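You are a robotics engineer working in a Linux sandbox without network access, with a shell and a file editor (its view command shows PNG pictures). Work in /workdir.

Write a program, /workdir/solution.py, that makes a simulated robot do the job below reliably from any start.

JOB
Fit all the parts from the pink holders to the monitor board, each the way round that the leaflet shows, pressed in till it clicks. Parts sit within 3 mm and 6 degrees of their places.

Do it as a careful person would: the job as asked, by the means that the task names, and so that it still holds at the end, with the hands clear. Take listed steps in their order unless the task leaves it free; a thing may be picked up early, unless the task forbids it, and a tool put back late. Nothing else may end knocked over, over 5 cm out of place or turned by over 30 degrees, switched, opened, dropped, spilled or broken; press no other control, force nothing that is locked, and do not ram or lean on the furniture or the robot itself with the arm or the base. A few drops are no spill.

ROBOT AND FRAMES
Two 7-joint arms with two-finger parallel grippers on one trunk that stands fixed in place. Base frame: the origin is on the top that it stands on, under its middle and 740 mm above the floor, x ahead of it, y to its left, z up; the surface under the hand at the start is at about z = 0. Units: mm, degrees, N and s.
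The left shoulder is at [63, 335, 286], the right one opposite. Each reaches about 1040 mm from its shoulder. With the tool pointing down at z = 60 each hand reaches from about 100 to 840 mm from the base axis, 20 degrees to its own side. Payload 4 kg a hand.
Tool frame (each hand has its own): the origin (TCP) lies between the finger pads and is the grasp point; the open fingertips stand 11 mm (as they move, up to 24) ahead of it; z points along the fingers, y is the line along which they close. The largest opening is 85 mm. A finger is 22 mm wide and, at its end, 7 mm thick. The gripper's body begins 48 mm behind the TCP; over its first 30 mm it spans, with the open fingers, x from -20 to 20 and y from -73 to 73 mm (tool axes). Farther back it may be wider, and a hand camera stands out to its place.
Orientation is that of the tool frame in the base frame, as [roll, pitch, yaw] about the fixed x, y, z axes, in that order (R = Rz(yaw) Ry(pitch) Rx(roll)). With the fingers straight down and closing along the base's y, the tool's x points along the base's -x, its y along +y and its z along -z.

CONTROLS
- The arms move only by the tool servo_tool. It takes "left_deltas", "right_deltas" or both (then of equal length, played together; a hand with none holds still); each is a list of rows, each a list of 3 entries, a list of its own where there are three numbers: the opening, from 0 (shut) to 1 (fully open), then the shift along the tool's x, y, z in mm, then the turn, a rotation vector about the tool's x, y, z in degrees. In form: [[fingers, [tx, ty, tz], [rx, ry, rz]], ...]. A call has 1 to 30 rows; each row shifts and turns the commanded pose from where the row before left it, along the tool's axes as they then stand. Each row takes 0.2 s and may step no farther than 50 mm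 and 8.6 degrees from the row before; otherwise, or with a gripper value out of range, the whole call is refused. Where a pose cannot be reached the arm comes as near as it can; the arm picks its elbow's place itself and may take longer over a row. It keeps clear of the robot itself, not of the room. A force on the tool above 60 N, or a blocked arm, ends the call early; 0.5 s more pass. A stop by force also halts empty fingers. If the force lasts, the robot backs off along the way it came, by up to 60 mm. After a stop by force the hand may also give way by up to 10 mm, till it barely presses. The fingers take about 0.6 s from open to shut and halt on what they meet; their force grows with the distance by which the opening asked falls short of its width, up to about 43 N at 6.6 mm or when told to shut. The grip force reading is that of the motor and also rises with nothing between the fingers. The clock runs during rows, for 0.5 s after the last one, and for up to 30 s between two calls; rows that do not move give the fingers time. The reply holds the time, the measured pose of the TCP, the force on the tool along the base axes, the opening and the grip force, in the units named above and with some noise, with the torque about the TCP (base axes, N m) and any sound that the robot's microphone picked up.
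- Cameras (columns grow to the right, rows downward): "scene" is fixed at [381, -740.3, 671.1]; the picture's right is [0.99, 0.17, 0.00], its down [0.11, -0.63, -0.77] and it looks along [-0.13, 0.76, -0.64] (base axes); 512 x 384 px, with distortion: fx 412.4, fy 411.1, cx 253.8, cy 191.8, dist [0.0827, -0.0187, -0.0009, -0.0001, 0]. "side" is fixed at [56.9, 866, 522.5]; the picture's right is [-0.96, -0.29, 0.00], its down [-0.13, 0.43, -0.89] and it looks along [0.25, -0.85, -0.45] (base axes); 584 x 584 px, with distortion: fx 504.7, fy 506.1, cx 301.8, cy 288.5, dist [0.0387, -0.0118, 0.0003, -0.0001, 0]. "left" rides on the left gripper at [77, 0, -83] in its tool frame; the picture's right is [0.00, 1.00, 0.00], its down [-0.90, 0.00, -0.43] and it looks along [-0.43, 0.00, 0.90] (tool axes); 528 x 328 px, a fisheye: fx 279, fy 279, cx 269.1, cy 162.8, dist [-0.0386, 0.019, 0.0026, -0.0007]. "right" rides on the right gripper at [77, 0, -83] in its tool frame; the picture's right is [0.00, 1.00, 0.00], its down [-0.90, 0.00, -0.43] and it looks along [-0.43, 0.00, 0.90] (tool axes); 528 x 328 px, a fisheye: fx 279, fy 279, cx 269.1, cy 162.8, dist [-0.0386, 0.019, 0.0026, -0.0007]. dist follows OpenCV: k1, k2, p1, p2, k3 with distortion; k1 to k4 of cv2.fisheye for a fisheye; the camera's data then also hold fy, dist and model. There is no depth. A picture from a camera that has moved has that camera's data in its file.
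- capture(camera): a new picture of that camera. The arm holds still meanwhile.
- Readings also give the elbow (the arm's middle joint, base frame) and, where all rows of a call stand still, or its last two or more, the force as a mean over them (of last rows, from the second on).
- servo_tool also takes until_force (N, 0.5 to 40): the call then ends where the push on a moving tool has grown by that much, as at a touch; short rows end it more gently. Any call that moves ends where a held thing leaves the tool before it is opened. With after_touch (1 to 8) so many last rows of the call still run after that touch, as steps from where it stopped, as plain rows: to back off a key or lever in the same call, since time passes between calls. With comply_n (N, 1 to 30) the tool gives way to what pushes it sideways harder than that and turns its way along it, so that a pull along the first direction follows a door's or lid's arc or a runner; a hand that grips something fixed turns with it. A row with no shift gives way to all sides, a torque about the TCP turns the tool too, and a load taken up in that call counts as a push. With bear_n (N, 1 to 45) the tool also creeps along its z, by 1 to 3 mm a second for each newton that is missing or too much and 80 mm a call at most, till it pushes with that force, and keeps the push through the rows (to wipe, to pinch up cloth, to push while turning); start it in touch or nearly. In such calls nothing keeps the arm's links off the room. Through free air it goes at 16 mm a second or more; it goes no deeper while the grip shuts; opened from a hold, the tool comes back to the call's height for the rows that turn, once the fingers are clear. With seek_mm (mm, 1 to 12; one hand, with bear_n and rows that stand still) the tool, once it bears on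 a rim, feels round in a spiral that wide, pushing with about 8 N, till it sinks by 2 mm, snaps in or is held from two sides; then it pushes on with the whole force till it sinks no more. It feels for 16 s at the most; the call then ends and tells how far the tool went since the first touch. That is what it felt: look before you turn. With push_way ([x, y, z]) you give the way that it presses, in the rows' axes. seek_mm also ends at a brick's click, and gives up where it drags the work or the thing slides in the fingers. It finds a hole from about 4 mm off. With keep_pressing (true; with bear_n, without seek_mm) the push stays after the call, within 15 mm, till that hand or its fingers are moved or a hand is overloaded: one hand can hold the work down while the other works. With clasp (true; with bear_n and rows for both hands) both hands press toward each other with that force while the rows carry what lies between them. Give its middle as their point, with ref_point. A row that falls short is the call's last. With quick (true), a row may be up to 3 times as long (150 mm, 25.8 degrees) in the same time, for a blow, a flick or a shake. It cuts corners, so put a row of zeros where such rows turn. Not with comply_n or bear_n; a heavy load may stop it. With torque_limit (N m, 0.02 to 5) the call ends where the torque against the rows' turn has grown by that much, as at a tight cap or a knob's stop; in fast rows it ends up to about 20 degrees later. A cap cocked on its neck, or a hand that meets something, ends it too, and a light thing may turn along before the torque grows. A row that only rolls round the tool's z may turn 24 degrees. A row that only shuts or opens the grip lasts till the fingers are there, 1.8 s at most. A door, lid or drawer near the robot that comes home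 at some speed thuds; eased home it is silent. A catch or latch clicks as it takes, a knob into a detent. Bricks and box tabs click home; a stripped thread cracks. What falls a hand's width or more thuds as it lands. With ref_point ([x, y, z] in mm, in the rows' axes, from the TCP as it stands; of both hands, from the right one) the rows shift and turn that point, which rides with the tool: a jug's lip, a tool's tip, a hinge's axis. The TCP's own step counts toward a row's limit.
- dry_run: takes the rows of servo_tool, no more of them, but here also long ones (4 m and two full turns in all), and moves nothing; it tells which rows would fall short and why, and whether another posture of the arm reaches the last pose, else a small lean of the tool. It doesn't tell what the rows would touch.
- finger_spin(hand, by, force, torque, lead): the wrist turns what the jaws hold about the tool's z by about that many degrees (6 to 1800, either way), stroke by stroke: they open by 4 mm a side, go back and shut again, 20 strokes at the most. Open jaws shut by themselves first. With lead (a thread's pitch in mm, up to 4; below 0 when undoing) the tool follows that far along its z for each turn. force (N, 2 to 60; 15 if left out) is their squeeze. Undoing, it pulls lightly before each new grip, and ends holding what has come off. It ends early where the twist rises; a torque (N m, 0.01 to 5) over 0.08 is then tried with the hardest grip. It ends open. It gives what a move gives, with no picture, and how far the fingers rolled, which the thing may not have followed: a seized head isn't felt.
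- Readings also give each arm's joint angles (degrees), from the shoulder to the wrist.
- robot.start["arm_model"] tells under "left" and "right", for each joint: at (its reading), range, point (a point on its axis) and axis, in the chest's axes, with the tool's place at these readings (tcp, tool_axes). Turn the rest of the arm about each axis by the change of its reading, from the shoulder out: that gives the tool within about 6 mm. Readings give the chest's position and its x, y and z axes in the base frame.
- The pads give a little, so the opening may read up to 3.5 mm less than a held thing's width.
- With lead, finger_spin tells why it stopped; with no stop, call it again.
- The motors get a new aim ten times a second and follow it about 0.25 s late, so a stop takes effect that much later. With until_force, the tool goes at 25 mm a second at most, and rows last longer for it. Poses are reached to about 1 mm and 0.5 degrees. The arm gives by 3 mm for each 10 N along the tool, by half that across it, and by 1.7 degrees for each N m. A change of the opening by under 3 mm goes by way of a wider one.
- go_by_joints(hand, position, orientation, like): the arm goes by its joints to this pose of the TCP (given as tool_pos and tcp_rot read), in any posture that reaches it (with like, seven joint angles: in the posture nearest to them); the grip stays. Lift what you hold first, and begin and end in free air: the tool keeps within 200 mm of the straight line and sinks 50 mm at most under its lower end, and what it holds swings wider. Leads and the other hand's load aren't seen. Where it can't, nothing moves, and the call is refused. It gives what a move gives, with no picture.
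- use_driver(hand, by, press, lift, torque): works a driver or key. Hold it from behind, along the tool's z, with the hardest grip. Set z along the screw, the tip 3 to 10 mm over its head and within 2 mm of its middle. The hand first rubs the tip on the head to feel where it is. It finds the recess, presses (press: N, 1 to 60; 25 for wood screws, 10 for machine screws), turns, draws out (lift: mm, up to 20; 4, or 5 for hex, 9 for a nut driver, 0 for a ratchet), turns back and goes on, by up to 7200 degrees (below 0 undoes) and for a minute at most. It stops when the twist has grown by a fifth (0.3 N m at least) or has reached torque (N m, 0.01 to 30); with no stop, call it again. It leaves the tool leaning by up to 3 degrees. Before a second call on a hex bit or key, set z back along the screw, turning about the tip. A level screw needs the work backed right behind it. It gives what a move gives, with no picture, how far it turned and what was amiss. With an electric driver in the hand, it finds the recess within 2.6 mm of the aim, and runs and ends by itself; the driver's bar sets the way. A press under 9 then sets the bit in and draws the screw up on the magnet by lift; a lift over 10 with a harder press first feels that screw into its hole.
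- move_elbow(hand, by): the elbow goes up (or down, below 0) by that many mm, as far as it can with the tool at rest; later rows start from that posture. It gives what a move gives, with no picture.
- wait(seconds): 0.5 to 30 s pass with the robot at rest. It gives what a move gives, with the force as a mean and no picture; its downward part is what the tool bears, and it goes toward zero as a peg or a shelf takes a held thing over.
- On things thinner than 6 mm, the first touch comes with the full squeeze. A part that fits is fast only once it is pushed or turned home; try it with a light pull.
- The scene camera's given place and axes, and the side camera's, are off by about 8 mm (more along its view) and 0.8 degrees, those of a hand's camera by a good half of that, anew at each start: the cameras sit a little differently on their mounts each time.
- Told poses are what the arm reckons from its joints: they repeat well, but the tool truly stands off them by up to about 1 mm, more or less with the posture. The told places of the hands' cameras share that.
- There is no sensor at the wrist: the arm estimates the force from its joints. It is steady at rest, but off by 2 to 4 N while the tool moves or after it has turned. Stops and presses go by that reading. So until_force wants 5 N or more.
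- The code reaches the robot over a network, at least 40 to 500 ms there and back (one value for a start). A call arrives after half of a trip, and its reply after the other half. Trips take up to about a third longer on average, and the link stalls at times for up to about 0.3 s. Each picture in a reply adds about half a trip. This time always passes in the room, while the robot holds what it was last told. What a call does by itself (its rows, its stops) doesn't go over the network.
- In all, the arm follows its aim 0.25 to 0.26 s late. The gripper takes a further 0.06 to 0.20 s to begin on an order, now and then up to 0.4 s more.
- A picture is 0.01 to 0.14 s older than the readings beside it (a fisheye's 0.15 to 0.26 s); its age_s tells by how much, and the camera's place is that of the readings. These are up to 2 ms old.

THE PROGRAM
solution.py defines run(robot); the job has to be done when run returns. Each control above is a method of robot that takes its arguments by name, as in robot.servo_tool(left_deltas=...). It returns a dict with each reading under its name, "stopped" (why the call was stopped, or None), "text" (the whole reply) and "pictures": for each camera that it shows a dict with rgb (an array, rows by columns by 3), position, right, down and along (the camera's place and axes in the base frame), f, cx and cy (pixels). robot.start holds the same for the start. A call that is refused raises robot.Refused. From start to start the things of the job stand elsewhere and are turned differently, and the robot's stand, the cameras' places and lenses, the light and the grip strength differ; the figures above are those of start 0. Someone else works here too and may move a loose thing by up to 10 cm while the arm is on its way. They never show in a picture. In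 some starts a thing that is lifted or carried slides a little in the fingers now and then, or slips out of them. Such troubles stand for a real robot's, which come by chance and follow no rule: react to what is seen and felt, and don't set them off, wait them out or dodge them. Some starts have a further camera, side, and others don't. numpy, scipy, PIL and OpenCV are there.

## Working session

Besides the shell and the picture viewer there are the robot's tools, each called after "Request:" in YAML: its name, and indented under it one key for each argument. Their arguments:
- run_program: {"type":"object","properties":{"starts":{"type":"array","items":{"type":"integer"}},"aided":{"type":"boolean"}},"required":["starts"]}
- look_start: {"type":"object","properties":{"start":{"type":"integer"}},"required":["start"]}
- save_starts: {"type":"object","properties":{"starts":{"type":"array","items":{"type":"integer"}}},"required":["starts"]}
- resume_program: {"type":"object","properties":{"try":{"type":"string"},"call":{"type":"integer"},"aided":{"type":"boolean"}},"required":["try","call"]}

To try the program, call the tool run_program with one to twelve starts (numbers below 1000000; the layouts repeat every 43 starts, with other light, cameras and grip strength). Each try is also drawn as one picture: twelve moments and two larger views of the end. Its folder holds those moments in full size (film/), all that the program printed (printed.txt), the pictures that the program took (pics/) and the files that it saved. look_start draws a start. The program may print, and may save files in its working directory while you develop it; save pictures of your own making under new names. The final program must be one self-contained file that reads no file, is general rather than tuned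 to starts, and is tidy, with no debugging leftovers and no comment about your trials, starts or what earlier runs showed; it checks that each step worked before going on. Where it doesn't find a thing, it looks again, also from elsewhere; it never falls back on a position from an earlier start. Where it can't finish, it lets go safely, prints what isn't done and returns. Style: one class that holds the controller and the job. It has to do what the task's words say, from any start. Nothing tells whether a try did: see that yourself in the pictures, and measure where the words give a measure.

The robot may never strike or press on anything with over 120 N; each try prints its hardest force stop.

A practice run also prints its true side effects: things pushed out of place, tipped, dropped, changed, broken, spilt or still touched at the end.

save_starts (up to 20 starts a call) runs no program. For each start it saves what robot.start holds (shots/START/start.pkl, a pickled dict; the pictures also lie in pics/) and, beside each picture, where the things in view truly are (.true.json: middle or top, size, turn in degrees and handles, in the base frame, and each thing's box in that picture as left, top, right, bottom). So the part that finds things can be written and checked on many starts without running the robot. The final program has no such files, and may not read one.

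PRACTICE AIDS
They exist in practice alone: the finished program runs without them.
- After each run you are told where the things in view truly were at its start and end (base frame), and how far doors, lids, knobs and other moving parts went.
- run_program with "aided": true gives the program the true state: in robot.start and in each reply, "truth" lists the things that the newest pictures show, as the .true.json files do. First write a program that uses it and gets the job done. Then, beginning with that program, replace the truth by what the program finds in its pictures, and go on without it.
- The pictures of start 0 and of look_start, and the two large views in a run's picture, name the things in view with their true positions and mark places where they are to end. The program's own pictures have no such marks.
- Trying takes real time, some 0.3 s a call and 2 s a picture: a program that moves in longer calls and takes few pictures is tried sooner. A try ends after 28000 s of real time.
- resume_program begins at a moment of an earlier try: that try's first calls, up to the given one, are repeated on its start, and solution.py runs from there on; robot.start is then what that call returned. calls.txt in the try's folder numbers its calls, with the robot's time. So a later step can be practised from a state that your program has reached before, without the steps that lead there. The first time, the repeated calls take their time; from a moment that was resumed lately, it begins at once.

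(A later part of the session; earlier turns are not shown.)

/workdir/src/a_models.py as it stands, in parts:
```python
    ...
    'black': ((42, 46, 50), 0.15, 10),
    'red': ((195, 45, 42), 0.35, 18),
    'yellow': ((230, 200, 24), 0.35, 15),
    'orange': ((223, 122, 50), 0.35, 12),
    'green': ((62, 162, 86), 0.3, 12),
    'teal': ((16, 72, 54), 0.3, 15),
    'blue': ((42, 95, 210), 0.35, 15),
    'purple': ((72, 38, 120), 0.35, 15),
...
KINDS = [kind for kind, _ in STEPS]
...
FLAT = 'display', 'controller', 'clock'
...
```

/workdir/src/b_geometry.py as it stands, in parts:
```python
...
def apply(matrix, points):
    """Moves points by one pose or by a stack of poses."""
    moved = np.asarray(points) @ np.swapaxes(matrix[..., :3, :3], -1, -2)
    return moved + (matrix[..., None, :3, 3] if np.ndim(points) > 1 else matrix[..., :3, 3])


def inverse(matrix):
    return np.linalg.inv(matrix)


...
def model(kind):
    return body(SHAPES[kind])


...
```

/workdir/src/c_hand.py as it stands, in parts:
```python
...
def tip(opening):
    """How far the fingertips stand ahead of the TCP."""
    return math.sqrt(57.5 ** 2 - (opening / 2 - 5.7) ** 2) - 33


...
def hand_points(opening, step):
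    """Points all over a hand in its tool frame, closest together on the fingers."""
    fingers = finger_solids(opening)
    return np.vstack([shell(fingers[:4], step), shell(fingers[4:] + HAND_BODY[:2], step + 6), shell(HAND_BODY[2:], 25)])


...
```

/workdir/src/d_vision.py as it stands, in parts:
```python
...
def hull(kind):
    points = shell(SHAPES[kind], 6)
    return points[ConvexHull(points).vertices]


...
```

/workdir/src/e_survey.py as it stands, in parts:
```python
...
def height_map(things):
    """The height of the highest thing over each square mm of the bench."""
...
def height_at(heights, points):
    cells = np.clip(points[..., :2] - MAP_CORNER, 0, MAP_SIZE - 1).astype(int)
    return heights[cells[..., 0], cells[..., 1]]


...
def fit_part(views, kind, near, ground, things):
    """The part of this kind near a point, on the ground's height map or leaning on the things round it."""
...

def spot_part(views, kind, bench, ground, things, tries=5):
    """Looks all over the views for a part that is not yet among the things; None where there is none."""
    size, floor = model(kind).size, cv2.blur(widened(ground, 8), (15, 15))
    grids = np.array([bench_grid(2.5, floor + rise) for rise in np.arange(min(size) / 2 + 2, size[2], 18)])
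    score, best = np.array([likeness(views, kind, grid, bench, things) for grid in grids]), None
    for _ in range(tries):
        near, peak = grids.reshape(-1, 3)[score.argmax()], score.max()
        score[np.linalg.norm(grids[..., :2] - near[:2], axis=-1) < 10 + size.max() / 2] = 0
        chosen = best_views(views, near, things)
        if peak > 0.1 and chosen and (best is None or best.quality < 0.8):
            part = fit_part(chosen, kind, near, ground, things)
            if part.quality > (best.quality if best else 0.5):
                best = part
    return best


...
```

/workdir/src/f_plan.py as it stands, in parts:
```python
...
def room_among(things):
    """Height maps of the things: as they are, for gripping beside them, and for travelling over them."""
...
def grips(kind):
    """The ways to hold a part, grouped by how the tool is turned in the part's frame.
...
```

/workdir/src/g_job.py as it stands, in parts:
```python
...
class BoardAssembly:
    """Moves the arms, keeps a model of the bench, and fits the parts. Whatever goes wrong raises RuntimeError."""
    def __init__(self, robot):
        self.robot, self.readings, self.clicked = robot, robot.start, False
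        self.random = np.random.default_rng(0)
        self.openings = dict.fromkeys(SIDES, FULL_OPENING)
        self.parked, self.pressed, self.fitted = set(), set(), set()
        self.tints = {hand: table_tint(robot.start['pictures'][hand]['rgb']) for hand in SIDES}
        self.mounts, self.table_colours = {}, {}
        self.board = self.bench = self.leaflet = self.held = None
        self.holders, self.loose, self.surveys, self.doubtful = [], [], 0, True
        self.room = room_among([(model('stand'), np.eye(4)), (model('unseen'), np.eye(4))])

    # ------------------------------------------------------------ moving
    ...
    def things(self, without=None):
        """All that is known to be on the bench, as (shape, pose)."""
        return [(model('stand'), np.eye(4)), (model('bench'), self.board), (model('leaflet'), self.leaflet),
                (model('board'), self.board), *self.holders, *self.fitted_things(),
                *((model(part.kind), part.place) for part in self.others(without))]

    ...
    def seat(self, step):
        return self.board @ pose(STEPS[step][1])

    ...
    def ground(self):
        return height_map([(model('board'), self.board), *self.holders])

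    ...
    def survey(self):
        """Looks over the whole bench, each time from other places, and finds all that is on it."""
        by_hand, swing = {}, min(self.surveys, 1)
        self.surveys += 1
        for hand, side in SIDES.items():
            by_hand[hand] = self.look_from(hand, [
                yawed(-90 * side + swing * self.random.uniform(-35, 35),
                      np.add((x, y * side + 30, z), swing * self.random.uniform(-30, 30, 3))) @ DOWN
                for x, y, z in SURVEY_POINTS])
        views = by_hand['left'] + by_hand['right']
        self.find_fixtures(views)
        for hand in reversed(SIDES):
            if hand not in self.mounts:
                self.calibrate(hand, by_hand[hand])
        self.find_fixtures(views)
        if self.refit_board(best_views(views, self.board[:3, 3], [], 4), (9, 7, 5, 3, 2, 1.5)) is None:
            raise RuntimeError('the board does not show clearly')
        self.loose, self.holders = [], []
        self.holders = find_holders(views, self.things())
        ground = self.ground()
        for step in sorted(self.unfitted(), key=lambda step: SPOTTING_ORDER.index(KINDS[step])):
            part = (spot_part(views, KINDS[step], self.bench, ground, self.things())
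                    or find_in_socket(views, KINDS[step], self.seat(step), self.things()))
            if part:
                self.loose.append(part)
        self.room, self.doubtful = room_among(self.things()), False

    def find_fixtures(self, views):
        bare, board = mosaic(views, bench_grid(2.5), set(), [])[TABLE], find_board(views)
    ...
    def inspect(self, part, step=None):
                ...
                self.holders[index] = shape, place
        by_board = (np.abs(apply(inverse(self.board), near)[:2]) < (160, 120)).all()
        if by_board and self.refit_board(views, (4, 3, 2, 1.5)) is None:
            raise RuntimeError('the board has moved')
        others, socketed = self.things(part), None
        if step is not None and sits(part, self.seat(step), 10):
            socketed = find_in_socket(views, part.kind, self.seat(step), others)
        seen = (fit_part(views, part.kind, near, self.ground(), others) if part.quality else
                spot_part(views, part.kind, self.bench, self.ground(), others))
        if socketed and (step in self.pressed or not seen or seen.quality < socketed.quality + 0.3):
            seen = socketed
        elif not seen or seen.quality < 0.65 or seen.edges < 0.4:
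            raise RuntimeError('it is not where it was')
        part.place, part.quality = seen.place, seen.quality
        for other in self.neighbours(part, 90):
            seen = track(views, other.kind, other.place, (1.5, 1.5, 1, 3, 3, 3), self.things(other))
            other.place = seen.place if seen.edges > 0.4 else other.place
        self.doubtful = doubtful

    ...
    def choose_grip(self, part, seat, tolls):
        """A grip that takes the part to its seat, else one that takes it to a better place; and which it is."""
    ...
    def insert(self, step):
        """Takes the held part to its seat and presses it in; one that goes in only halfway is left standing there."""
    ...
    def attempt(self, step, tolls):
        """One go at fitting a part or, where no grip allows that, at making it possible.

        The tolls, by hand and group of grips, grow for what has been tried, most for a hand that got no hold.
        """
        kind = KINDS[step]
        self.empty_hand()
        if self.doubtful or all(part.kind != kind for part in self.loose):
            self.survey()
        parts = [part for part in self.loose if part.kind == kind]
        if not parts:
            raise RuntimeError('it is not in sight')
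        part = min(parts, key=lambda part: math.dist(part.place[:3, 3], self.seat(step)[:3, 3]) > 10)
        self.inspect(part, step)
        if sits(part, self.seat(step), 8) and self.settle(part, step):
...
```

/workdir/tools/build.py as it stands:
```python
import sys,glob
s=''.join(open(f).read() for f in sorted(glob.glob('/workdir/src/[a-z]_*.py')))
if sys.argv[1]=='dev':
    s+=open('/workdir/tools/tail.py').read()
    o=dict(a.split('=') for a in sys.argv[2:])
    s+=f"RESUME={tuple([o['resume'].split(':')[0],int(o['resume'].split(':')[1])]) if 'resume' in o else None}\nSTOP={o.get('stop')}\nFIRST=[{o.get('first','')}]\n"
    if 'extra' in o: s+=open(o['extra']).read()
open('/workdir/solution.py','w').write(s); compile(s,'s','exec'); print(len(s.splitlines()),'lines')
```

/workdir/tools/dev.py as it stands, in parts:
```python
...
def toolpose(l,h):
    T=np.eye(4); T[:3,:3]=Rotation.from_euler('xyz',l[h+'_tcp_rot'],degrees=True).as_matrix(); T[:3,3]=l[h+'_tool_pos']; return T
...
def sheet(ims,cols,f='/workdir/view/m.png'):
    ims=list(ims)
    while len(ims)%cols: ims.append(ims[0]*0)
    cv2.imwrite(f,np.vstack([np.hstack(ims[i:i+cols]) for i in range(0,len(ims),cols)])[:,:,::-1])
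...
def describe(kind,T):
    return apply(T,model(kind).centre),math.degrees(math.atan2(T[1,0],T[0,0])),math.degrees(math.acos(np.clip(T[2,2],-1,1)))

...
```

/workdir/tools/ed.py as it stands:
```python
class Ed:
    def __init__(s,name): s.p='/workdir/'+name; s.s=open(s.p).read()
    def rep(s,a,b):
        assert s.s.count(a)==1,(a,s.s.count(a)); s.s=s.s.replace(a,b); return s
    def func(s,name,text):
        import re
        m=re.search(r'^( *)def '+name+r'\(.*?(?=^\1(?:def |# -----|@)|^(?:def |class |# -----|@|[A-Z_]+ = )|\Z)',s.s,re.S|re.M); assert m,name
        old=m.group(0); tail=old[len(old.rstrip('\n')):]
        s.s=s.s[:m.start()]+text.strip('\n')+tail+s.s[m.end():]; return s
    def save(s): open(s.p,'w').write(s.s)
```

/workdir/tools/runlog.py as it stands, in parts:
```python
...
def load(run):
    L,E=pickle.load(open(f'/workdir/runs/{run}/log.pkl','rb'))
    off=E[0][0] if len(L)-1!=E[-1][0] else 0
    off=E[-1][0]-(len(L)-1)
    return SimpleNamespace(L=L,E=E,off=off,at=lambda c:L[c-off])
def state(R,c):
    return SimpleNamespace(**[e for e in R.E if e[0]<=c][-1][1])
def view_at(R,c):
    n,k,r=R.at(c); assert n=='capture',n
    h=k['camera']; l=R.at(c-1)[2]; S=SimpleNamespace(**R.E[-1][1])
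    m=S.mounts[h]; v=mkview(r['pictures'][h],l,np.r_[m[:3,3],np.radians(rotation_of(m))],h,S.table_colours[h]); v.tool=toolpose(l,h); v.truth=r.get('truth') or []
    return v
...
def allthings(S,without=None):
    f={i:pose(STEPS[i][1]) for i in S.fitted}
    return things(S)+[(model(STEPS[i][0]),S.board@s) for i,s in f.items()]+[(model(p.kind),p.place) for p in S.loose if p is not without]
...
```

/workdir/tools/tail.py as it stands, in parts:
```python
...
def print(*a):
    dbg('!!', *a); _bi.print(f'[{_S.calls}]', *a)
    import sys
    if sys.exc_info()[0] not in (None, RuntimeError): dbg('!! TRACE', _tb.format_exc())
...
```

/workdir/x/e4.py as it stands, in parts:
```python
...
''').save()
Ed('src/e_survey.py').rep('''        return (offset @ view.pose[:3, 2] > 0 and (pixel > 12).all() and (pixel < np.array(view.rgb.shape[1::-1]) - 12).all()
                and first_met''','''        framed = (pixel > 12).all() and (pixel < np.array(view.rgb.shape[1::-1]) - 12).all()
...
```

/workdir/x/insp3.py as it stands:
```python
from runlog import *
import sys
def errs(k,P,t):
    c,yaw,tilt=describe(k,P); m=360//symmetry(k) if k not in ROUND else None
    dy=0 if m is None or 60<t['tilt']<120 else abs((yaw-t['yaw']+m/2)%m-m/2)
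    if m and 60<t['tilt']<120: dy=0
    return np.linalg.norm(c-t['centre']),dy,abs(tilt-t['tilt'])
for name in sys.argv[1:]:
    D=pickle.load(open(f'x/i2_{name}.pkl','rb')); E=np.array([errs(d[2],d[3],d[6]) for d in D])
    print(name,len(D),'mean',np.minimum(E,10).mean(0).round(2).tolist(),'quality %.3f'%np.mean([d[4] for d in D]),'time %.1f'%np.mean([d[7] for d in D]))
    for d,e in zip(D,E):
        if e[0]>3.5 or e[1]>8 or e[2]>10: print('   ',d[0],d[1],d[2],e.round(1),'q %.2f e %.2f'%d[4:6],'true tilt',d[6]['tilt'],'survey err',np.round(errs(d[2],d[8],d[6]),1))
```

```bash
cd /workdir && cat > x/v5.py <<'E'
from runlog import *
import time
exec(open('src/g_job.py').read())
def tl(T): return round(math.degrees(math.acos(np.clip(-T[2, 2], -1, 1))))
R=load('028_start51'); X=np.array([337.,-86,10]); S=state(R,727)
job=BoardAssembly.__new__(BoardAssembly); job.__dict__.update(S.__dict__); job.random=np.random.default_rng(0)
job.loose=[p for p in job.loose if p.kind!='red fuse']
V=[view_at(R,c) for c in range(718,728) if R.at(c)[0]=='capture']
part=fit_part(V,'red fuse',X,job.ground(),job.things()); job.loose.append(part); print(describe('red fuse',part.place),part.quality,apply(inverse(job.board),X))
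t=time.time(); g,d=job.choose_grip(part,job.seat(10),np.zeros((2,len(grips(part.kind)))))
print(time.time()-t)
if g: print(d,g.hand,'cost %.1f'%g.cost,'w %.0f'%g.width,'lean',grips(g.kind)[g.key[1]].lean,tl(g.source@g.tool),tl(g.target@g.tool),g.opening,apply(g.tool,[0,0,tip(g.width)]).round(1),describe(part.kind,g.target))
E
tools/py x/v5.py; ls -la x/i2_dark.pkl
```

```text
(array([336.81, -87.31,   9.5 ]), 20.78810821069241, 179.9998301634114) 0.6180045234307661 [139.75 -17.8   10.  ]
6.170145273208618
False left cost 6.1 w 4 lean -120.0 60 45 18.0 [-0.8  0.   8.3] (array([205.  ,  87.5 ,   9.58]), 59.99999999999996, 75.1960198437295)
ls: cannot access 'x/i2_dark.pkl': No such file or directory
```

```bash
cd /workdir && python3 - <<'E'
import sys; sys.path.insert(0,'tools')
from ed import Ed
Ed('src/e_survey.py').rep('''def spot_part(views, kind, bench, ground, things, tries=5):
    """Looks all over the views for a part that is not yet among the things; None where there is none."""''',
'''def spot_part(views, kind, bench, ground, things, least):
    """Looks all over the views for a part that is not yet among the things; None where none has the least quality."""''').rep(
'for _ in range(tries):','for _ in range(5):').rep('(best.quality if best else 0.5)','(best.quality if best else least)').save()
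Ed('src/g_job.py').rep('''        self.holders, self.loose, self.surveys, self.doubtful = [], [], 0, True
''','''        self.holders, self.loose, self.surveys, self.doubtful = [], [], 0, True
        self.leniency = 0
''').rep('''        """Looks over the whole bench, each time from other places, and finds all that is on it."""
''','''        """Looks over the whole bench, each time from other places, and finds all that is on it.

        The more surveys one step takes, the poorer a likeness will do for a part: it may lie in deep shade.
        """
''').rep('''spot_part(views, KINDS[step], self.bench, ground, self.things())''','''spot_part(views, KINDS[step], self.bench, ground, self.things(), 0.5 - self.leniency)''').rep(
'''        self.room, self.doubtful = room_among(self.things()), False
''','''        self.room, self.doubtful = room_among(self.things()), False
        self.leniency = min(self.leniency + 0.04, 0.2)
''').rep('''spot_part(views, part.kind, self.bench, self.ground(), others))''','''spot_part(views, part.kind, self.bench, self.ground(), others, 0.4))''').rep(
'seen.quality < 0.65 or','seen.quality < 0.65 - self.leniency or').rep('''        kind = KINDS[step]
        tolls = np''','''        kind, self.leniency = KINDS[step], 0
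        tolls = np''').save()
E
grep -n "spot_part" src/*.py tools/*.py x/*.py | head -20; sleep 420; ls -la x/i2_dark.pkl
```

```text
src/e_survey.py:182:def spot_part(views, kind, bench, ground, things, least):
src/g_job.py:248:            part = (spot_part(views, KINDS[step], self.bench, ground, self.things(), 0.5 - self.leniency)
src/g_job.py:292:                spot_part(views, part.kind, self.bench, self.ground(), others, 0.4))
tools/t_sv.py:20:        t1=time.time(); p=spot_part(V,kind,bench,ground,things)
tools/tail.py:54:_wrap('spot_part', _part); _wrap('fit_part', _part)
x/e3.py:25:                    spot_part(views, part.kind, self.bench, self.ground(), others))
x/e3.py:32:                spot_part(views, part.kind, self.bench, self.ground(), others))
x/ed5.py:17:            part = spot_part(views, kind, self.bench, ground, self.things())
x/ed5.py:19:            part = (spot_part(views, KINDS[step], self.bench, ground, self.things())
x/ed5.py:27:            seen = spot_part(views, part.kind, self.bench, ground, self.things(part))
x/ed5.py:35:                    spot_part(views, part.kind, self.bench, self.ground(), others))
-rw-r--r-- 1 agent agent 414167 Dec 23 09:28 x/i2_dark.pkl
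```

```bash
cd /workdir && tools/py x/insp3.py B dark
```

```text
B 544 mean [1.12, 0.23, 0.62] quality 1.186 time 1.1
    026_start3 622 yellow fuse [7.2 0.  2. ] q 0.91 e 0.52 true tilt 88 survey err [20.7  0.  84.3]
    026_start4 463 relay [ 12.8 180.    0. ] q 0.06 e 0.00 true tilt 0 survey err [0.9 0.2 0. ]
    026_start40 543 red fuse [ 0.6  0.  10.8] q 1.09 e 0.64 true tilt 88 survey err [14.   0.  83.6]
dark 741 mean [1.12, 0.23, 0.62] quality 1.193 time 0.6
    026_start3 622 yellow fuse [7.1 0.  7.4] q 0.90 e 0.57 true tilt 88 survey err [20.7  0.  84.3]
    026_start4 463 relay [ 12.8 180.    0. ] q 0.06 e 0.00 true tilt 0 survey err [0.9 0.2 0. ]
    026_start40 543 red fuse [ 0.7  0.  11.2] q 1.10 e 0.64 true tilt 88 survey err [14.   0.  83.6]
```

```bash
cd /workdir && sed -i "s/'red': ((195, 45, 42), 0.35/'red': ((195, 45, 42), 0.15/; s/'yellow': ((230, 200, 24), 0.35/'yellow': ((230, 200, 24), 0.15/; s/'orange': ((223, 122, 50), 0.35/'orange': ((223, 122, 50), 0.15/; s/'blue': ((42, 95, 210), 0.35/'blue': ((42, 95, 210), 0.15/" src/a_models.py && sed -n 19,37p src/a_models.py; for s in 83 62; do grep -n -B8 -A40 "buzzer: it is not" runs/028_start$s/out.txt | grep -v "go_by\|servo\|wait" | grep -i "buzzer\|=====\|!!" | cut -c1-200; done; grep -n -B22 -A3 "controller: something" runs/028_start39/out.txt | cut -c1-220
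```

```text
# Material: colour in full light, darkest shade as a share of it, gloss.
MATERIALS = {
    'table': ((140, 172, 190), 0.35, 0),
    'pink': ((208, 170, 184), 0.3, 0),
    'board': ((36, 66, 46), 0.3, 14),
    'grey': ((150, 160, 168), 0.15, 0),
    'white': ((216, 228, 226), 0.4, 8),
    'silver': ((205, 224, 233), 0.35, 8),
    'black': ((42, 46, 50), 0.15, 10),
    'red': ((195, 45, 42), 0.15, 18),
    'yellow': ((230, 200, 24), 0.15, 15),
    'orange': ((223, 122, 50), 0.15, 12),
    'green': ((62, 162, 86), 0.3, 12),
    'teal': ((16, 72, 54), 0.3, 15),
    'blue': ((42, 95, 210), 0.15, 15),
    'purple': ((72, 38, 120), 0.35, 15),
    'copper': ((225, 135, 80), 0.3, 25),
    'gold': ((215, 190, 95), 0.4, 25),
294-[298] ===== 6 buzzer real 708 s
301-[310]    fit_part buzzer q -0.04 e 0.14 [576.4 446.   10.9] yaw 92.0 tilt 90 | err [148.4 431.   -0.1] yaw 31.0 tilt 0 0.5s
302:[310] !! buzzer: it is not where it was
303-[310] ===== 6 buzzer real 721 s
316-[341]    fit_part buzzer q 0.93 e 0.17 [484.8 443.7  10.4] yaw 157.3 tilt 179 | err [ 56.8 428.7  -0.6] yaw 31.0 tilt 0 0.7s
317-[341]    spot_part buzzer q 0.93 e 0.17 [484.8 443.7  10.4] yaw 157.3 tilt 179 | err [ 56.8 428.7  -0.6] yaw 31.0 tilt 0 3.0s
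338-[352]    fit_part buzzer q -0.24 e 0.12 [469.  447.4  11.1] yaw 152.4 tilt 65 | err [ 41.  432.4   0.1] yaw 31.0 tilt 0 0.6s
339:[352] !! buzzer: it is not where it was
340-[352] ===== 6 buzzer real 815 s
353-[383]    fit_part buzzer q 0.61 e 0.19 [565.8 440.3  10.9] yaw -154.9 tilt 90 | err [137.8 425.3  -0.1] yaw 31.0 tilt 0 0.4s
354-[383]    fit_part buzzer q 0.92 e 0.62 [428.7  15.6  10.3] yaw 4.6 tilt 0 | err [ 0.7  0.6 -0.7] yaw 31.0 tilt 0 0.6s
355-[383]    spot_part buzzer q 0.92 e 0.62 [428.7  15.6  10.3] yaw 4.6 tilt 0 | err [ 0.7  0.6 -0.7] yaw 31.0 tilt 0 2.0s
374-[392]    fit_part buzzer q 1.08 e 0.67 [428.6  14.6  10.3] yaw -110.3 tilt 0 | err [ 0.6 -0.4 -0.7] yaw 31.0 tilt 0 0.5s
378-[396]    track buzzer q 1.15 e 0.59 [428.1  15.1  10.3] yaw -20.3 tilt 0 | err [ 0.1  0.1 -0.7] yaw 31.0 tilt 0 moved [-0.7  0.3 -0. ] [ 0. -0. -0.] 0.1s
319-[319] ===== 6 buzzer real 757 s
326-[331]    fit_part buzzer q -0.30 e 0.10 [575.9 447.5  11.1] yaw 118.7 tilt 65 | err [306.9  73.5   0.1] yaw -177.0 tilt 0 0.6s
327:[331] !! buzzer: it is not where it was
328-[331] ===== 6 buzzer real 773 s
341-[362]    fit_part buzzer q 0.65 e 0.61 [269.3 373.8  10.4] yaw 167.4 tilt 0 | err [ 0.3 -0.2 -0.6] yaw -177.0 tilt 0 0.5s
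342-[362]    fit_part buzzer q 0.45 e 0.27 [723.6 236.2  11.3] yaw -164.3 tilt 63 | err [ 454.6 -137.8    0.3] yaw -177.0 tilt 0 0.6s
343-[362]    fit_part buzzer q 0.40 e 0.22 [724.2 235.2  11. ] yaw 127.4 tilt 58 | err [ 455.2 -138.8   -0. ] yaw -177.0 tilt 0 0.3s
344-[362]    fit_part buzzer q 0.18 e 0.24 [117.6 427.7  10.9] yaw 7.4 tilt 90 | err [-151.4   53.7   -0.1] yaw -177.0 tilt 0 0.3s
345-[362]    fit_part buzzer q 0.20 e 0.29 [567.4 431.2  10.9] yaw 170.8 tilt 90 | err [298.4  57.2  -0.1] yaw -177.0 tilt 0 0.5s
346-[362]    spot_part buzzer q 0.65 e 0.61 [269.3 373.8  10.4] yaw 167.4 tilt 0 | err [ 0.3 -0.2 -0.6] yaw -177.0 tilt 0 3.3s
365-[371]    fit_part buzzer q 1.32 e 0.76 [268.1 374.1  10.3] yaw -97.8 tilt 0 | err [-0.9  0.1 -0.7] yaw -177.0 tilt 0 0.6s
217-[222]     servo l  t 499.7 [322.9, 403.9, 92.4] F [0.2, -1.5, -1.1] op 52.1 15.0 [-0.01, -1.34, -0.92]   
218-[223]     go_by l  t 503.1 [353.4, 128.7, 92.6] F [1.2, -0.8, -1.4] op 48.4 0.2  ft hand): the held thing left the tool; the commanded pose is now the measured  [ 30  29  -1 115  -4  43 -28]
219-[223] !! controller: it slipped out of the fingers
220-[223] ===== 4 controller real 581 s
221-[224]     servo l  t 506.2 [353.4, 128.9, 92.7] F [1.1, -0.9, -1.4] op 85.1 0.1 [1.19, -0.95, -1.48]   
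222-[225]     go_by l  t 507.5 [371.0, 128.3, 120.4] F [-0.3, -0.2, -0.7] op 85.1 0.1   [ 33  24   0 116   0  40 -29]
223-[228]     go_by l  t 510.8 [247.4, 81.7, 120.2] F [0.6, 0.4, -0.5] op 85.1 0.0   [ 37  19 -20 126  11  36 -31]
224-[231]     go_by l  t 514.3 [296.1, 228.7, 119.7] F [0.6, 0.7, -1.4] op 85.1 0.0   [ 23  12   0 136   0  32 -19]
225-[233]    refit_board [354.3  56.1   0.2] [-0.23, -0.24, -0.02] 0.2s
226-[233]    track controller q -0.73 e 0.10 [350.3 128.5  27.2] yaw -89.3 tilt 1 | err [ 55.3 -52.5  16.2] yaw 0.0 tilt 149 moved [-0.7 -0.4  0.8] [-0.3 -0.9  0.7] 0.3s
227-[233]    fit_part controller q 1.16 e 0.75 [294.8 182.1  10.6] yaw -0.3 tilt 148 | err [-0.2  1.1 -0.4] yaw 0.0 tilt 149 1.8s
228-[233]    spot_part controller q 1.16 e 0.75 [294.8 182.1  10.6] yaw -0.3 tilt 148 | err [-0.2  1.1 -0.4] yaw 0.0 tilt 149 2.2s
229-[233]    track orange plug q 1.19 e 0.77 [215.3 183.   11.9] yaw 115.9 tilt 2 | err [-0.7  1.  -0.1] yaw -64.0 tilt 0 moved [ 0.2 -0.4  0.7] [ 1.3 -1.1 -0.6] 0.1s
230-[233]    choose_grip direct False right cost 5.0 w 52 lean -97.5 tilts 51 23 open 66.0 tip [-0.  -5.1 -0.3] to [198.3  59.9  10.9] 2.9s
231-[234]     go_by l  t 524.2 [179.8, 600.0, 320.6] F [2.1, -1.1, -1.6] op 85.1 0.2   [  7  -8  67 107   7  76 -32]
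232-[235]     servo r  t 526.3 [179.7, -600.1, 319.8] F [-0.8, -0.3, -1.1] op 66.1 0.2 [-0.75, -0.3, -0.94]   
233-[236]     go_by r  t 530.4 [464.4, -231.7, 186.4] F [0.7, -1.4, -0.2] op 66.1 0.1   [ 15  10   1 129   4  15 -28]
234-[237]     go_by r  t 533.8 [293.8, 175.3, 87.3] F [1.8, -0.3, 0.1] op 66.1 0.0   [ 40  45 -13 125  42 -36   0]
235-[239]    track controller q 1.24 e 0.71 [297.  180.2  10.6] yaw 0.2 tilt 148 | err [ 2.  -0.8 -0.4] yaw 0.0 tilt 149 moved [2.2 1.6 1. ] [ 0.   0.3 -0.5] 0.1s
236-[240]     servo r {'until_force': 7} t 537.4 [295.9, 172.9, 58.3] F [-0.8, 0.1, 0.5] op 66.1 0.1   
237-[241]     servo r {'until_force': 7} t 539.6 [297.4, 174.9, 33.7] F [0.0, -0.1, 0.0] op 66.1 0.0  row 7 (right hand): the force on the tool changed by as much as was asked; the  
238-[242]     servo r {'until_force': 7} t 540.9 [297.6, 175.0, 33.4] F [0.7, -0.3, -1.4] op 66.1 0.0  row 3 (right hand): the force on the tool changed by as much as was asked; the  
239:[242] !! controller: something is in the way
240-[242] ===== 4 controller real 613 s
241-[243]     servo r  t 543.2 [296.7, 174.1, 87.9] F [1.5, -0.9, -0.7] op 66.1 0.1 [1.33, -0.94, -1.06]   
242-[244]     go_by r  t 548.5 [329.9, -400.3, 145.3] F [0.2, -1.7, -1.2] op 66.1 0.1   [-38  13 -27 129   9  39 -85]
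--
271-[277]    fit_part knob q 1.11 e 0.68 [143.7 105.2   8.2] yaw -86.8 tilt 0 | err [-0.3  1.2 -0.8] yaw 114.0 tilt 0 0.7s
272-[277]    spot_part knob q 1.11 e 0.68 [143.7 105.2   8.2] yaw -86.8 tilt 0 | err [-0.3  1.2 -0.8] yaw 114.0 tilt 0 2.2s
273-[277]    fit_part red fuse q 1.12 e 0.77 [388.  392.1   2. ] yaw 3.1 tilt 90 | err [-1.   1.1 -0. ] yaw -177.0 tilt 88 0.7s
274-[277]    spot_part red fuse q 1.12 e 0.77 [388.  392.1   2. ] yaw 3.1 tilt 90 | err [-1.   1.1 -0. ] yaw -177.0 tilt 88 4.2s
275-[277]    fit_part yellow fuse q 1.12 e 0.65 [479.   91.7   2. ] yaw 88.5 tilt 90 | err [ 0.   0.7 -0. ] yaw -90.0 tilt 88 0.3s
276-[277]    spot_part yellow fuse q 1.12 e 0.65 [479.   91.7   2. ] yaw 88.5 tilt 90 | err [ 0.   0.7 -0. ] yaw -90.0 tilt 88 2.0s
277-[277]    survey leaflet [520.8  35.4] holders [array([349.8, 284.1]), array([ 289.3, -213.1])] parts 10 69.3s
278-[278]     go_by r  t 625.7 [302.0, 162.8, 96.3] F [-0.1, -1.1, -0.4] op 84.8 0.1   [  59   45   -9   81    7   55 -138]
279-[281]     go_by r  t 628.8 [183.5, 202.6, 96.4] F [-2.4, -0.3, -0.1] op 84.8 0.0   [  72   44   -9   81    7   55 -151]
280-[284]     go_by r  t 633.4 [307.8, 293.8, 96.6] F [-2.3, 0.0, -1.8] op 84.8 0.0   [  68   61   -1   45    1   74 -108]
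281-[286]    refit_board [355.   55.1   0.3] [0.13, -0.05, 0.19] 0.4s
282-[286]    fit_part controller q 1.18 e 0.74 [295.3 180.6  10.5] yaw 0.2 tilt 149 | err [ 0.3 -0.4 -0.5] yaw 0.0 tilt 149 3.7s
283-[286]    track orange plug q 1.00 e 0.71 [215.4 180.8  11.3] yaw -64.1 tilt 1 | err [-0.6 -1.2 -0.7] yaw -64.0 tilt 0 moved [ 1.7 -0.5  0. ] [-0.8 -0.1 -2.1] 0.5s
284-[286]    choose_grip direct False left cost 5.6 w 52 lean -97.5 tilts 51 23 open 66.0 tip [-0.  -3.6 -0.5] to [209.2  62.4  10.9] 3.6s
285-[287]     go_by r  t 642.2 [568.6, -283.9, 314.9] F [0.6, -0.4, -0.5] op 84.8 0.1   [  47   33   50   74   -2   78 -105]
286-[288]     go_by r  t 644.9 [179.4, -599.8, 319.6] F [1.9, -0.5, -0.6] op 84.8 0.0   [   5   -7   65  107    7   76 -122]
287-[289]     servo l  t 646.8 [180.3, 600.4, 320.4] F [1.0, -0.2, -1.7] op 66.4 0.0 [1.03, -0.12, -1.71]   
288-[290]     go_by l  t 652.9 [295.0, 172.5, 86.5] F [-0.7, 0.0, 1.5] op 66.4 0.1   [  66   50   10  104   19   73 -159]
289-[292]    track controller q 1.24 e 0.61 [294.6 182.6  10.5] yaw 0.1 tilt 149 | err [-0.4  1.6 -0.5] yaw 0.0 tilt 149 moved [-0.7 -1.8 -1.1] [ 0.  -0.1  0.1] 0.1s
290-[293]     servo l {'until_force': 7} t 656.5 [295.1, 174.9, 59.6] F [-0.1, 1.5, -2.0] op 66.4 0.1   
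291-[294]     servo l {'until_force': 7} t 658.7 [294.8, 174.1, 36.3] F [-0.3, -0.8, 0.4] op 66.4 0.1  row 7 (left hand): the force on the tool changed by as much as was asked; the c 
292-[295]     servo l {'until_force': 7} t 659.8 [294.8, 174.2, 36.2] F [0.5, 0.1, 0.5] op 66.4 0.1  row 2 (left hand): the force on the tool changed by as much as was asked; the c 
293:[295] !! controller: something is in the way
294-[295] ===== 4 controller real 720 s
295-[296]     servo l  t 662.0 [293.6, 173.5, 86.6] F [0.7, 0.6, 0.0] op 66.4 0.1 [0.64, 0.61, 0.06]   
296-[297]     servo l  t 664.1 [293.6, 173.5, 86.5] F [0.7, 0.6, -0.1] op 85.1 0.0 [0.72, 0.69, 0.02]   
```

```bash
cd /workdir && cat > x/v6.py <<'E'
from runlog import *
R=load('028_start39')
for c,h in ((241,'right'),(294,'left')):
    S=state(R,c); l=R.at(c)[2]; T=toolpose(l,h); part=[p for p in S.loose if p.kind=='controller'][0]
    print('tool z',T[:3,2],'x',T[:3,0],T[:3,3], l[h+'_torque'], l[h+'_ft_force'])
    for name,things_ in (('others',allthings(S,part)),('part',[(model('controller'),part.place)])):
        H=height_map(things_); P=hand_points(66,2); W=apply(T,P); gap=W[:,2]-height_at(H,W)
        for i in np.argsort(gap)[[0,5,20,60]]: print('  ',name,P[i].round(),W[i].round(),gap[i].round(1))
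    print(apply(inverse(T),apply(part.place,hull('controller'))).round())
ims=[]
for c in (239,292):
    v=view_at(R,c); ims.append(np.clip(cv2.resize(v.rgb,None,fx=1.5,fy=1.5),0,255).astype(np.uint8))
sheet(ims,2)
E
tools/py x/v6.py
cat > x/spotstat.py <<'E'
import re,glob,numpy as np
rows=[]
for f in sorted(glob.glob('runs/02[6-9]_start*/out.txt')+glob.glob('runs/03*_start*/out.txt')):
    for l in open(f):
        m=re.search(r'\[(\d+)\]    spot_part (.*) q ([-\d.]+) e ([\d.]+) \[(.*?)\].*err \[(.*?)\]',l)
        if m: rows.append((f.split('/')[1],m.group(1),m.group(2),float(m.group(3)),float(m.group(4)),m.group(5),np.linalg.norm([float(x) for x in m.group(6).split()])))
print(len(rows))
print('low edges or far'); 
for r in sorted(rows,key=lambda r:r[4]):
    if r[4]<0.42 or r[3]<0.6: print('  ',*r[:6],round(r[6]))
E
python3 x/spotstat.py
```

```text
tool z [ 0.    0.77 -0.64] x [-0.02  0.64  0.77] [297.4 174.9  33.7] [0.09, 0.11, -0.19] [0.0, -0.1, 0.0]
   others [-18.  48. -18.] [346. 150.  32.] 7.6
   others [-11.  39.   4.] [336. 171.  23.] 7.9
   others [-11.  35.  -2.] [332. 166.  27.] 11.6
   others [-11.  37.  18.] [334. 182.  14.] 14.5
   part [-11. -40.  18.] [257. 181.  13.] 13.5
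   part [-11.  33.  18.] [331. 182.  14.] 14.4
   part [-11.  33.  16.] [331. 180.  16.] 15.7
   part [ -9. -33.  14.] [265. 179.  18.] 17.6
[[-11. -29.  34.]
 [-13. -29.  34.]
 [-15. -29.   7.]
 [-17. -29.   7.]
 [-12.  23.  34.]
 [-13.  23.  34.]
 [-16.  23.   6.]
 [-17.  23.   7.]
 [-22. -28.  17.]
 [-23. -28.  10.]
 [-22. -18.  17.]
 [-23. -18.  10.]
 [-17.  14.  32.]
 [-17.  19.  32.]
 [-18.  19.  27.]
 [ -4. -22.  22.]
 [ -5. -22.  17.]
 [ -4.  16.  21.]
 [ -5.  16.  16.]]
tool z [-0.    0.77 -0.63] x [0.   0.63 0.77] [294.8 174.1  36.3] [0.12, 0.1, -0.18] [-0.3, -0.8, 0.4]
   others [-18.  56. -18.] [350. 149.  34.] 9.4
   others [-11.  33.   4.] [328. 170.  25.] 9.9
   others [-11.  37.  -2.] [332. 165.  29.] 13.7
   others [-11.  35.  18.] [330. 181.  17.] 16.6
   part [-11.  40.  18.] [335. 181.  17.] 16.6
   part [-11. -33.  18.] [262. 181.  17.] 16.7
   part [-9. 40. 18.] [335. 182.  18.] 18.1
   part [-11. -35.  12.] [260. 176.  20.] 20.5
[[-14. -25.  35.]
 [-16. -25.  35.]
 [-18. -25.   8.]
 [-20. -25.   8.]
 [-14.  26.  35.]
 [-16.  26.  35.]
 [-18.  26.   8.]
 [-19.  26.   8.]
 [-25. -25.  18.]
 [-26. -25.  10.]
 [-25. -14.  18.]
 [-26. -14.  10.]
 [-20.  18.  34.]
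 [-20.  23.  34.]
 [-20.  23.  28.]
 [ -7. -19.  23.]
 [ -8. -19.  18.]
 [ -7.  19.  23.]
 [ -7.  19.  18.]]
764
low edges or far
   028_start83 341 buzzer 0.93 0.17 484.8 443.7  10.4 432
   028_start83 64 buzzer 0.84 0.18 553.3 435.   10.4 438
   028_start51 153 knob 0.96 0.33 371.7 486.5   9.5 567
   028_start62 64 buzzer 0.72 0.36 580.3 438.   11.1 318
   026_start8 641 orange plug 0.58 0.48 387.5 352.8  16.2 2
   028_start51 855 red fuse 0.53 0.48 304.2 101.3  24.9 191
   028_start62 64 display 0.58 0.5 443.6 370.6   9.3 1
```

View /workdir/view/m.png

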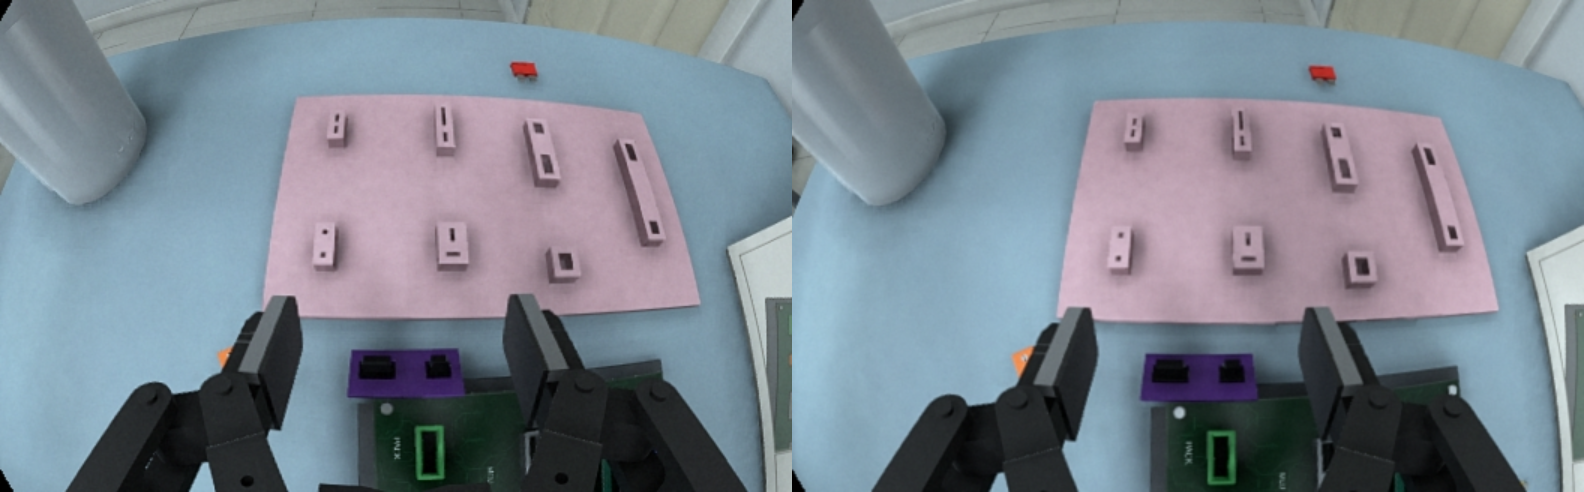

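```bash
cd /workdir && python3 - <<'E'
import sys; sys.path.insert(0,'tools')
from ed import Ed
Ed('src/e_survey.py').rep('''        if peak > 0.1 and chosen and (best is None or best.quality < 0.8):
            part = fit_part(chosen, kind, near, ground, things)
            if part.quality > (best.quality if best else least):
                best = part
''','''        if peak > 0.1 and chosen and least < 0.8:
            part = fit_part(chosen, kind, near, ground, things)
            merit = min(part.quality, 1.5 * part.edges)
            best, least = (part, merit) if merit > least else (best, least)
''').save()
E
for s in 13 33; do grep -n -B14 -A3 "no way" runs/027_start$s/out.txt | cut -c1-230; done;  grep -n -B14 -A3 "no way" runs/028_start62/out.txt | cut -c1-230
```

```text
235-[239]    press True off [ 0.6 -0.1 -0.2] 7.0s
236-[240]     servo l  t 548.2 [352.6, 127.2, 41.3] F [0.1, 1.4, -0.9] op 66.4 0.0 [0.39, 1.39, -0.62]   
237-[241]     servo l  t 550.4 [352.6, 127.2, 80.4] F [0.8, 2.0, -2.3] op 66.4 0.1 [0.75, 1.76, -1.87]   
238-[243]    refit_board [356.5  54.8  -0.4] [-0.03, 0.27, 0.24] 0.1s
239-[243]    track controller q 1.36 e 0.65 [351.7 126.5  28.6] yaw -90.1 tilt 1 | err [ 0.7 -0.5  1.6] yaw -90.0 tilt 1 moved [ 0.  -0.8  2.2] [ 1.1 -0.6 -0.4] 0.1s
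240-[243] ===== 5 clock real 563 s
241-[244]     servo l  t 554.4 [351.9, 126.1, 85.5] F [0.8, 0.9, -2.1] op 66.4 0.0 [0.69, 0.86, -1.95]   
242-[245]     servo l  t 556.3 [351.8, 126.1, 85.4] F [0.7, 0.6, -2.1] op 85.2 0.0 [0.79, 0.79, -1.95]   
243-[246]     go_by l  t 559.2 [253.9, -87.9, 94.0] F [-0.7, 1.9, -2.5] op 85.2 0.0   [ 55  36 -15 100  12  45 137]
244-[249]     go_by l  t 563.2 [204.8, -234.9, 94.1] F [-0.7, 1.8, -0.4] op 85.2 0.1   [ 71  49  -9  72   8  60 103]
245-[252]     go_by l  t 566.7 [130.2, -133.5, 94.8] F [-1.0, 1.4, -1.3] op 85.2 0.0   [ 73  37 -12  99  10  46  93]
246-[254]    fit_part clock q 1.27 e 0.76 [ 151.9 -136.     8.3] yaw 79.0 tilt 29 | err [ 0.9 -1.   0.3] yaw 79.0 tilt 29 0.7s
247-[254]    track green plug q 1.23 e 0.70 [209.1 -71.6  11.6] yaw 141.9 tilt 2 | err [ 1.1 -0.6 -0.4] yaw -39.0 tilt 0 moved [-1.2 -0.1  0.4] [-1.6 -0.3  0.7] 0.2s
248-[254]    choose_grip direct True left cost 2.9 w 34 lean 0.0 tilts 29 0 open 48.0 tip [-0.  -0.   8.2] to [398.9 -35.   17.6] 0.3s
249:[254] !! clock: the arm finds no way
250-[254] ===== 5 clock real 574 s
251-[255]     go_by l  t 571.5 [147.0, -73.4, 95.0] F [-1.0, 1.9, -2.2] op 85.2 0.0   [ 66  32 -16 110  13  40  83]
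252-[258]     go_by l  t 575.1 [258.3, -177.3, 93.6] F [0.5, 1.7, 0.1] op 85.2 0.0   [ 62  44 -11  82   9  54  67]
459-[468]    track red fuse q 0.74 e 0.53 [355.1 -87.4  27.6] yaw -89.8 tilt 1 | err [ 0.1  0.6 -0.4] yaw -90.0 tilt 0 moved [-0.2 -0.2  0.5] [-0.5  0.2  0.2] 0.0s
460-[468] ===== 11 yellow fuse real 1011 s
461-[469]     servo r  t 1194.0 [374.9, -88.1, 93.6] F [2.2, 0.5, -2.2] op 22.6 0.1 [2.06, 0.39, -2.0]   
462-[470]     servo r  t 1196.6 [374.8, -88.1, 93.5] F [2.2, 0.7, -2.0] op 85.0 0.1 [2.28, 0.7, -2.07]   
463-[471]     go_by r  t 1199.0 [308.2, 16.1, 91.1] F [1.0, -0.8, -0.5] op 85.0 0.0   [ 46  33 -12 108  11  40   3]
464-[474]     go_by r  t 1203.3 [155.1, 37.7, 88.3] F [2.3, -0.6, 0.3] op 85.0 0.0   [ 65  29 -14 116  12  36  10]
465-[477]     go_by r  t 1207.6 [241.0, 129.2, 87.4] F [1.8, 1.0, -0.7] op 85.0 0.0   [ 61  40 -12  94  10  48  20]
466-[479]    refit_board [355.2   5.7   0.7] [-0.18, 0.06, 0.11] 0.3s
467-[479]    fit_part yellow fuse q 1.37 e 0.78 [243. 110.   2.] yaw -91.2 tilt 90 | err [ 0.  1. -0.] yaw -91.0 tilt 88 0.3s
468-[479]    choose_grip direct True right cost 8.4 w 18 lean -30.0 tilts 60 30 open 33.0 tip [-0.  -8.3  9.6] to [313.4 -87.4  17.6] 0.5s
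469-[480]     servo r  t 1213.1 [240.6, 129.2, 87.9] F [2.2, 1.4, -0.6] op 33.5 0.0 [2.1, 1.41, -0.72]   
470-[481]     servo r {'until_force': 10} t 1219.0 [240.3, 129.2, 137.8] F [1.1, -1.8, -1.0] op 33.5 0.0   
471-[482]     servo r {'until_force': 10} t 1224.2 [240.7, 128.7, 187.7] F [-0.3, 1.1, 0.8] op 33.5 0.0   
472-[483]     servo r {'until_force': 10} t 1229.3 [241.0, 129.1, 238.1] F [-1.1, -0.6, -0.5] op 33.5 0.0   
473:[483] !! yellow fuse: the arm finds no way
474-[483] ===== 11 yellow fuse real 1044 s
475-[484]     servo r  t 1235.5 [241.0, 129.1, 237.8] F [-1.2, -0.4, -0.2] op 84.6 0.0 [-1.09, -0.39, -0.35]   
476-[485]     go_by r  t 1237.7 [303.5, 126.5, 89.4] F [-0.9, -0.4, 0.8] op 84.6 0.0   [ 55  42 -11  88  10  51  38]
477-[488]     go_by r  t 1242.3 [222.6, -1.6, 88.0] F [0.8, 0.3, 0.1] op 84.6 0.1   [ 52  28 -16 119  14  34  60]
478-[491]     go_by r  t 1248.0 [273.4, 1.3, 87.8] F [-1.7, -1.6, -0.7] op 84.6 0.1   [ 76  31  26 115 -21  39  12]
479-[493]    refit_board [354.8   6.1  -0.3] [0.08, 0.24, 0.13] 0.2s
480-[493]    fit_part yellow fuse q 1.26 e 0.69 [243.1 110.    2. ] yaw -91.8 tilt 90 | err [ 0.1  1.  -0. ] yaw -91.0 tilt 88 0.2s
481-[493]    choose_grip direct True right cost 11.0 w 18 lean -30.0 tilts 60 30 open 33.0 tip [-0.  -8.3  9.6] to [313.  -87.   17.6] 0.4s
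482-[494]     servo r  t 1253.3 [273.5, 1.3, 87.8] F [-1.5, -1.4, -0.8] op 33.1 0.0 [-1.5, -1.44, -0.76]   
483-[495]     servo r {'until_force': 10} t 1259.5 [274.0, 0.9, 138.0] F [0.6, 0.5, 0.3] op 33.1 0.1   
484-[496]     servo r {'until_force': 10} t 1264.8 [274.6, 0.9, 188.1] F [-1.0, 1.1, -0.1] op 33.1 0.0   
485-[497]     servo r {'until_force': 10} t 1269.6 [274.3, 0.8, 238.4] F [0.5, -1.1, -0.6] op 33.1 0.0   
486:[497] !! yellow fuse: the arm finds no way
487-[497] ===== 11 yellow fuse real 1073 s
488-[498]     servo r  t 1275.2 [274.3, 0.8, 238.1] F [0.2, -1.0, -0.4] op 85.0 0.0 [0.2, -1.06, -0.43]   
489-[499]     go_by r  t 1278.4 [350.1, 73.2, 90.4] F [-0.2, -0.9, 1.4] op 85.0 0.0   [ 47  40 -11  93   9  48  42]
355-[362]    fit_part knob q 0.92 e 0.59 [ 546.  -346.6    8.3] yaw -34.4 tilt 0 | err [ 0.   0.4 -0.7] yaw 165.0 tilt 0 0.3s
356-[362]    spot_part knob q 0.92 e 0.59 [ 546.  -346.6    8.3] yaw -34.4 tilt 0 | err [ 0.   0.4 -0.7] yaw 165.0 tilt 0 1.9s
357-[362]    fit_part red fuse q 1.12 e 0.77 [190.9 144.6   2. ] yaw -9.5 tilt 90 | err [ 0.9 -1.4 -0. ] yaw -11.0 tilt 88 0.3s
358-[362]    spot_part red fuse q 1.12 e 0.77 [190.9 144.6   2. ] yaw -9.5 tilt 90 | err [ 0.9 -1.4 -0. ] yaw -11.0 tilt 88 1.5s
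359-[362]    fit_part yellow fuse q 1.21 e 0.77 [ 200.1 -174.1    2. ] yaw 5.4 tilt 90 | err [ 0.1 -0.1  0. ] yaw 5.0 tilt 88 0.7s
360-[362]    spot_part yellow fuse q 1.21 e 0.77 [ 200.1 -174.1    2. ] yaw 5.4 tilt 90 | err [ 0.1 -0.1  0. ] yaw 5.0 tilt 88 2.9s
361-[362]    survey leaflet [523.7   5.7] holders [array([365.6, 231.3]), array([ 355.5, -224.7])] parts 8 69.7s
362-[363]     go_by r  t 873.4 [196.0, 287.2, 95.7] F [0.5, -0.3, -2.2] op 85.0 0.0   [ 78  55   0  58   0  67 -86]
363-[366]     go_by r  t 878.2 [290.7, 314.9, 96.3] F [-0.6, -0.1, -1.5] op 85.0 0.0   [ 70  64  -1  39   1  78 -49]
364-[369]     go_by r  t 885.5 [202.8, 282.9, 97.0] F [-0.7, 2.2, -2.3] op 85.0 0.0   [76 54 -1 60  1 66 34]
365-[371]    fit_part buzzer q 1.32 e 0.76 [268.1 374.1  10.3] yaw -97.8 tilt 0 | err [-0.9  0.1 -0.7] yaw -177.0 tilt 0 0.6s
366-[371]    choose_grip direct True left cost 1.8 w 22 lean -7.5 tilts 7 7 open 37.0 tip [ 3.6  0.  12.7] to [399.7 -40.9  17.6] 1.9s
367-[372]     go_by r  t 893.1 [538.0, -249.8, 318.8] F [-0.1, -0.1, -2.7] op 85.0 0.1   [40 22 29 81  6 74  0]
368-[373]     go_by r  t 896.5 [180.4, -600.0, 320.6] F [-0.2, 2.1, -2.4] op 85.0 0.1   [  7  -8  66 107   7  76 -32]
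369:[373] !! buzzer: the arm finds no way
370-[373] ===== 6 buzzer real 866 s
371-[374]     go_by l  t 900.6 [381.5, 365.6, 95.7] F [-0.3, 0.1, 0.0] op 85.0 0.0   [ 19  25  33 127 -24  34 -86]
372-[377]     go_by l  t 906.0 [276.5, 487.2, 96.1] F [1.6, -0.7, -1.6] op 85.0 0.1   [   7   24   56  138  -37   34 -129]
```

```bash
cd /workdir && python3 tools/build.py dev && python3 -c "import ast;ast.parse(open('solution.py').read())" && awk 'length>120' src/*.py | head
```

```text
2081 lines
```

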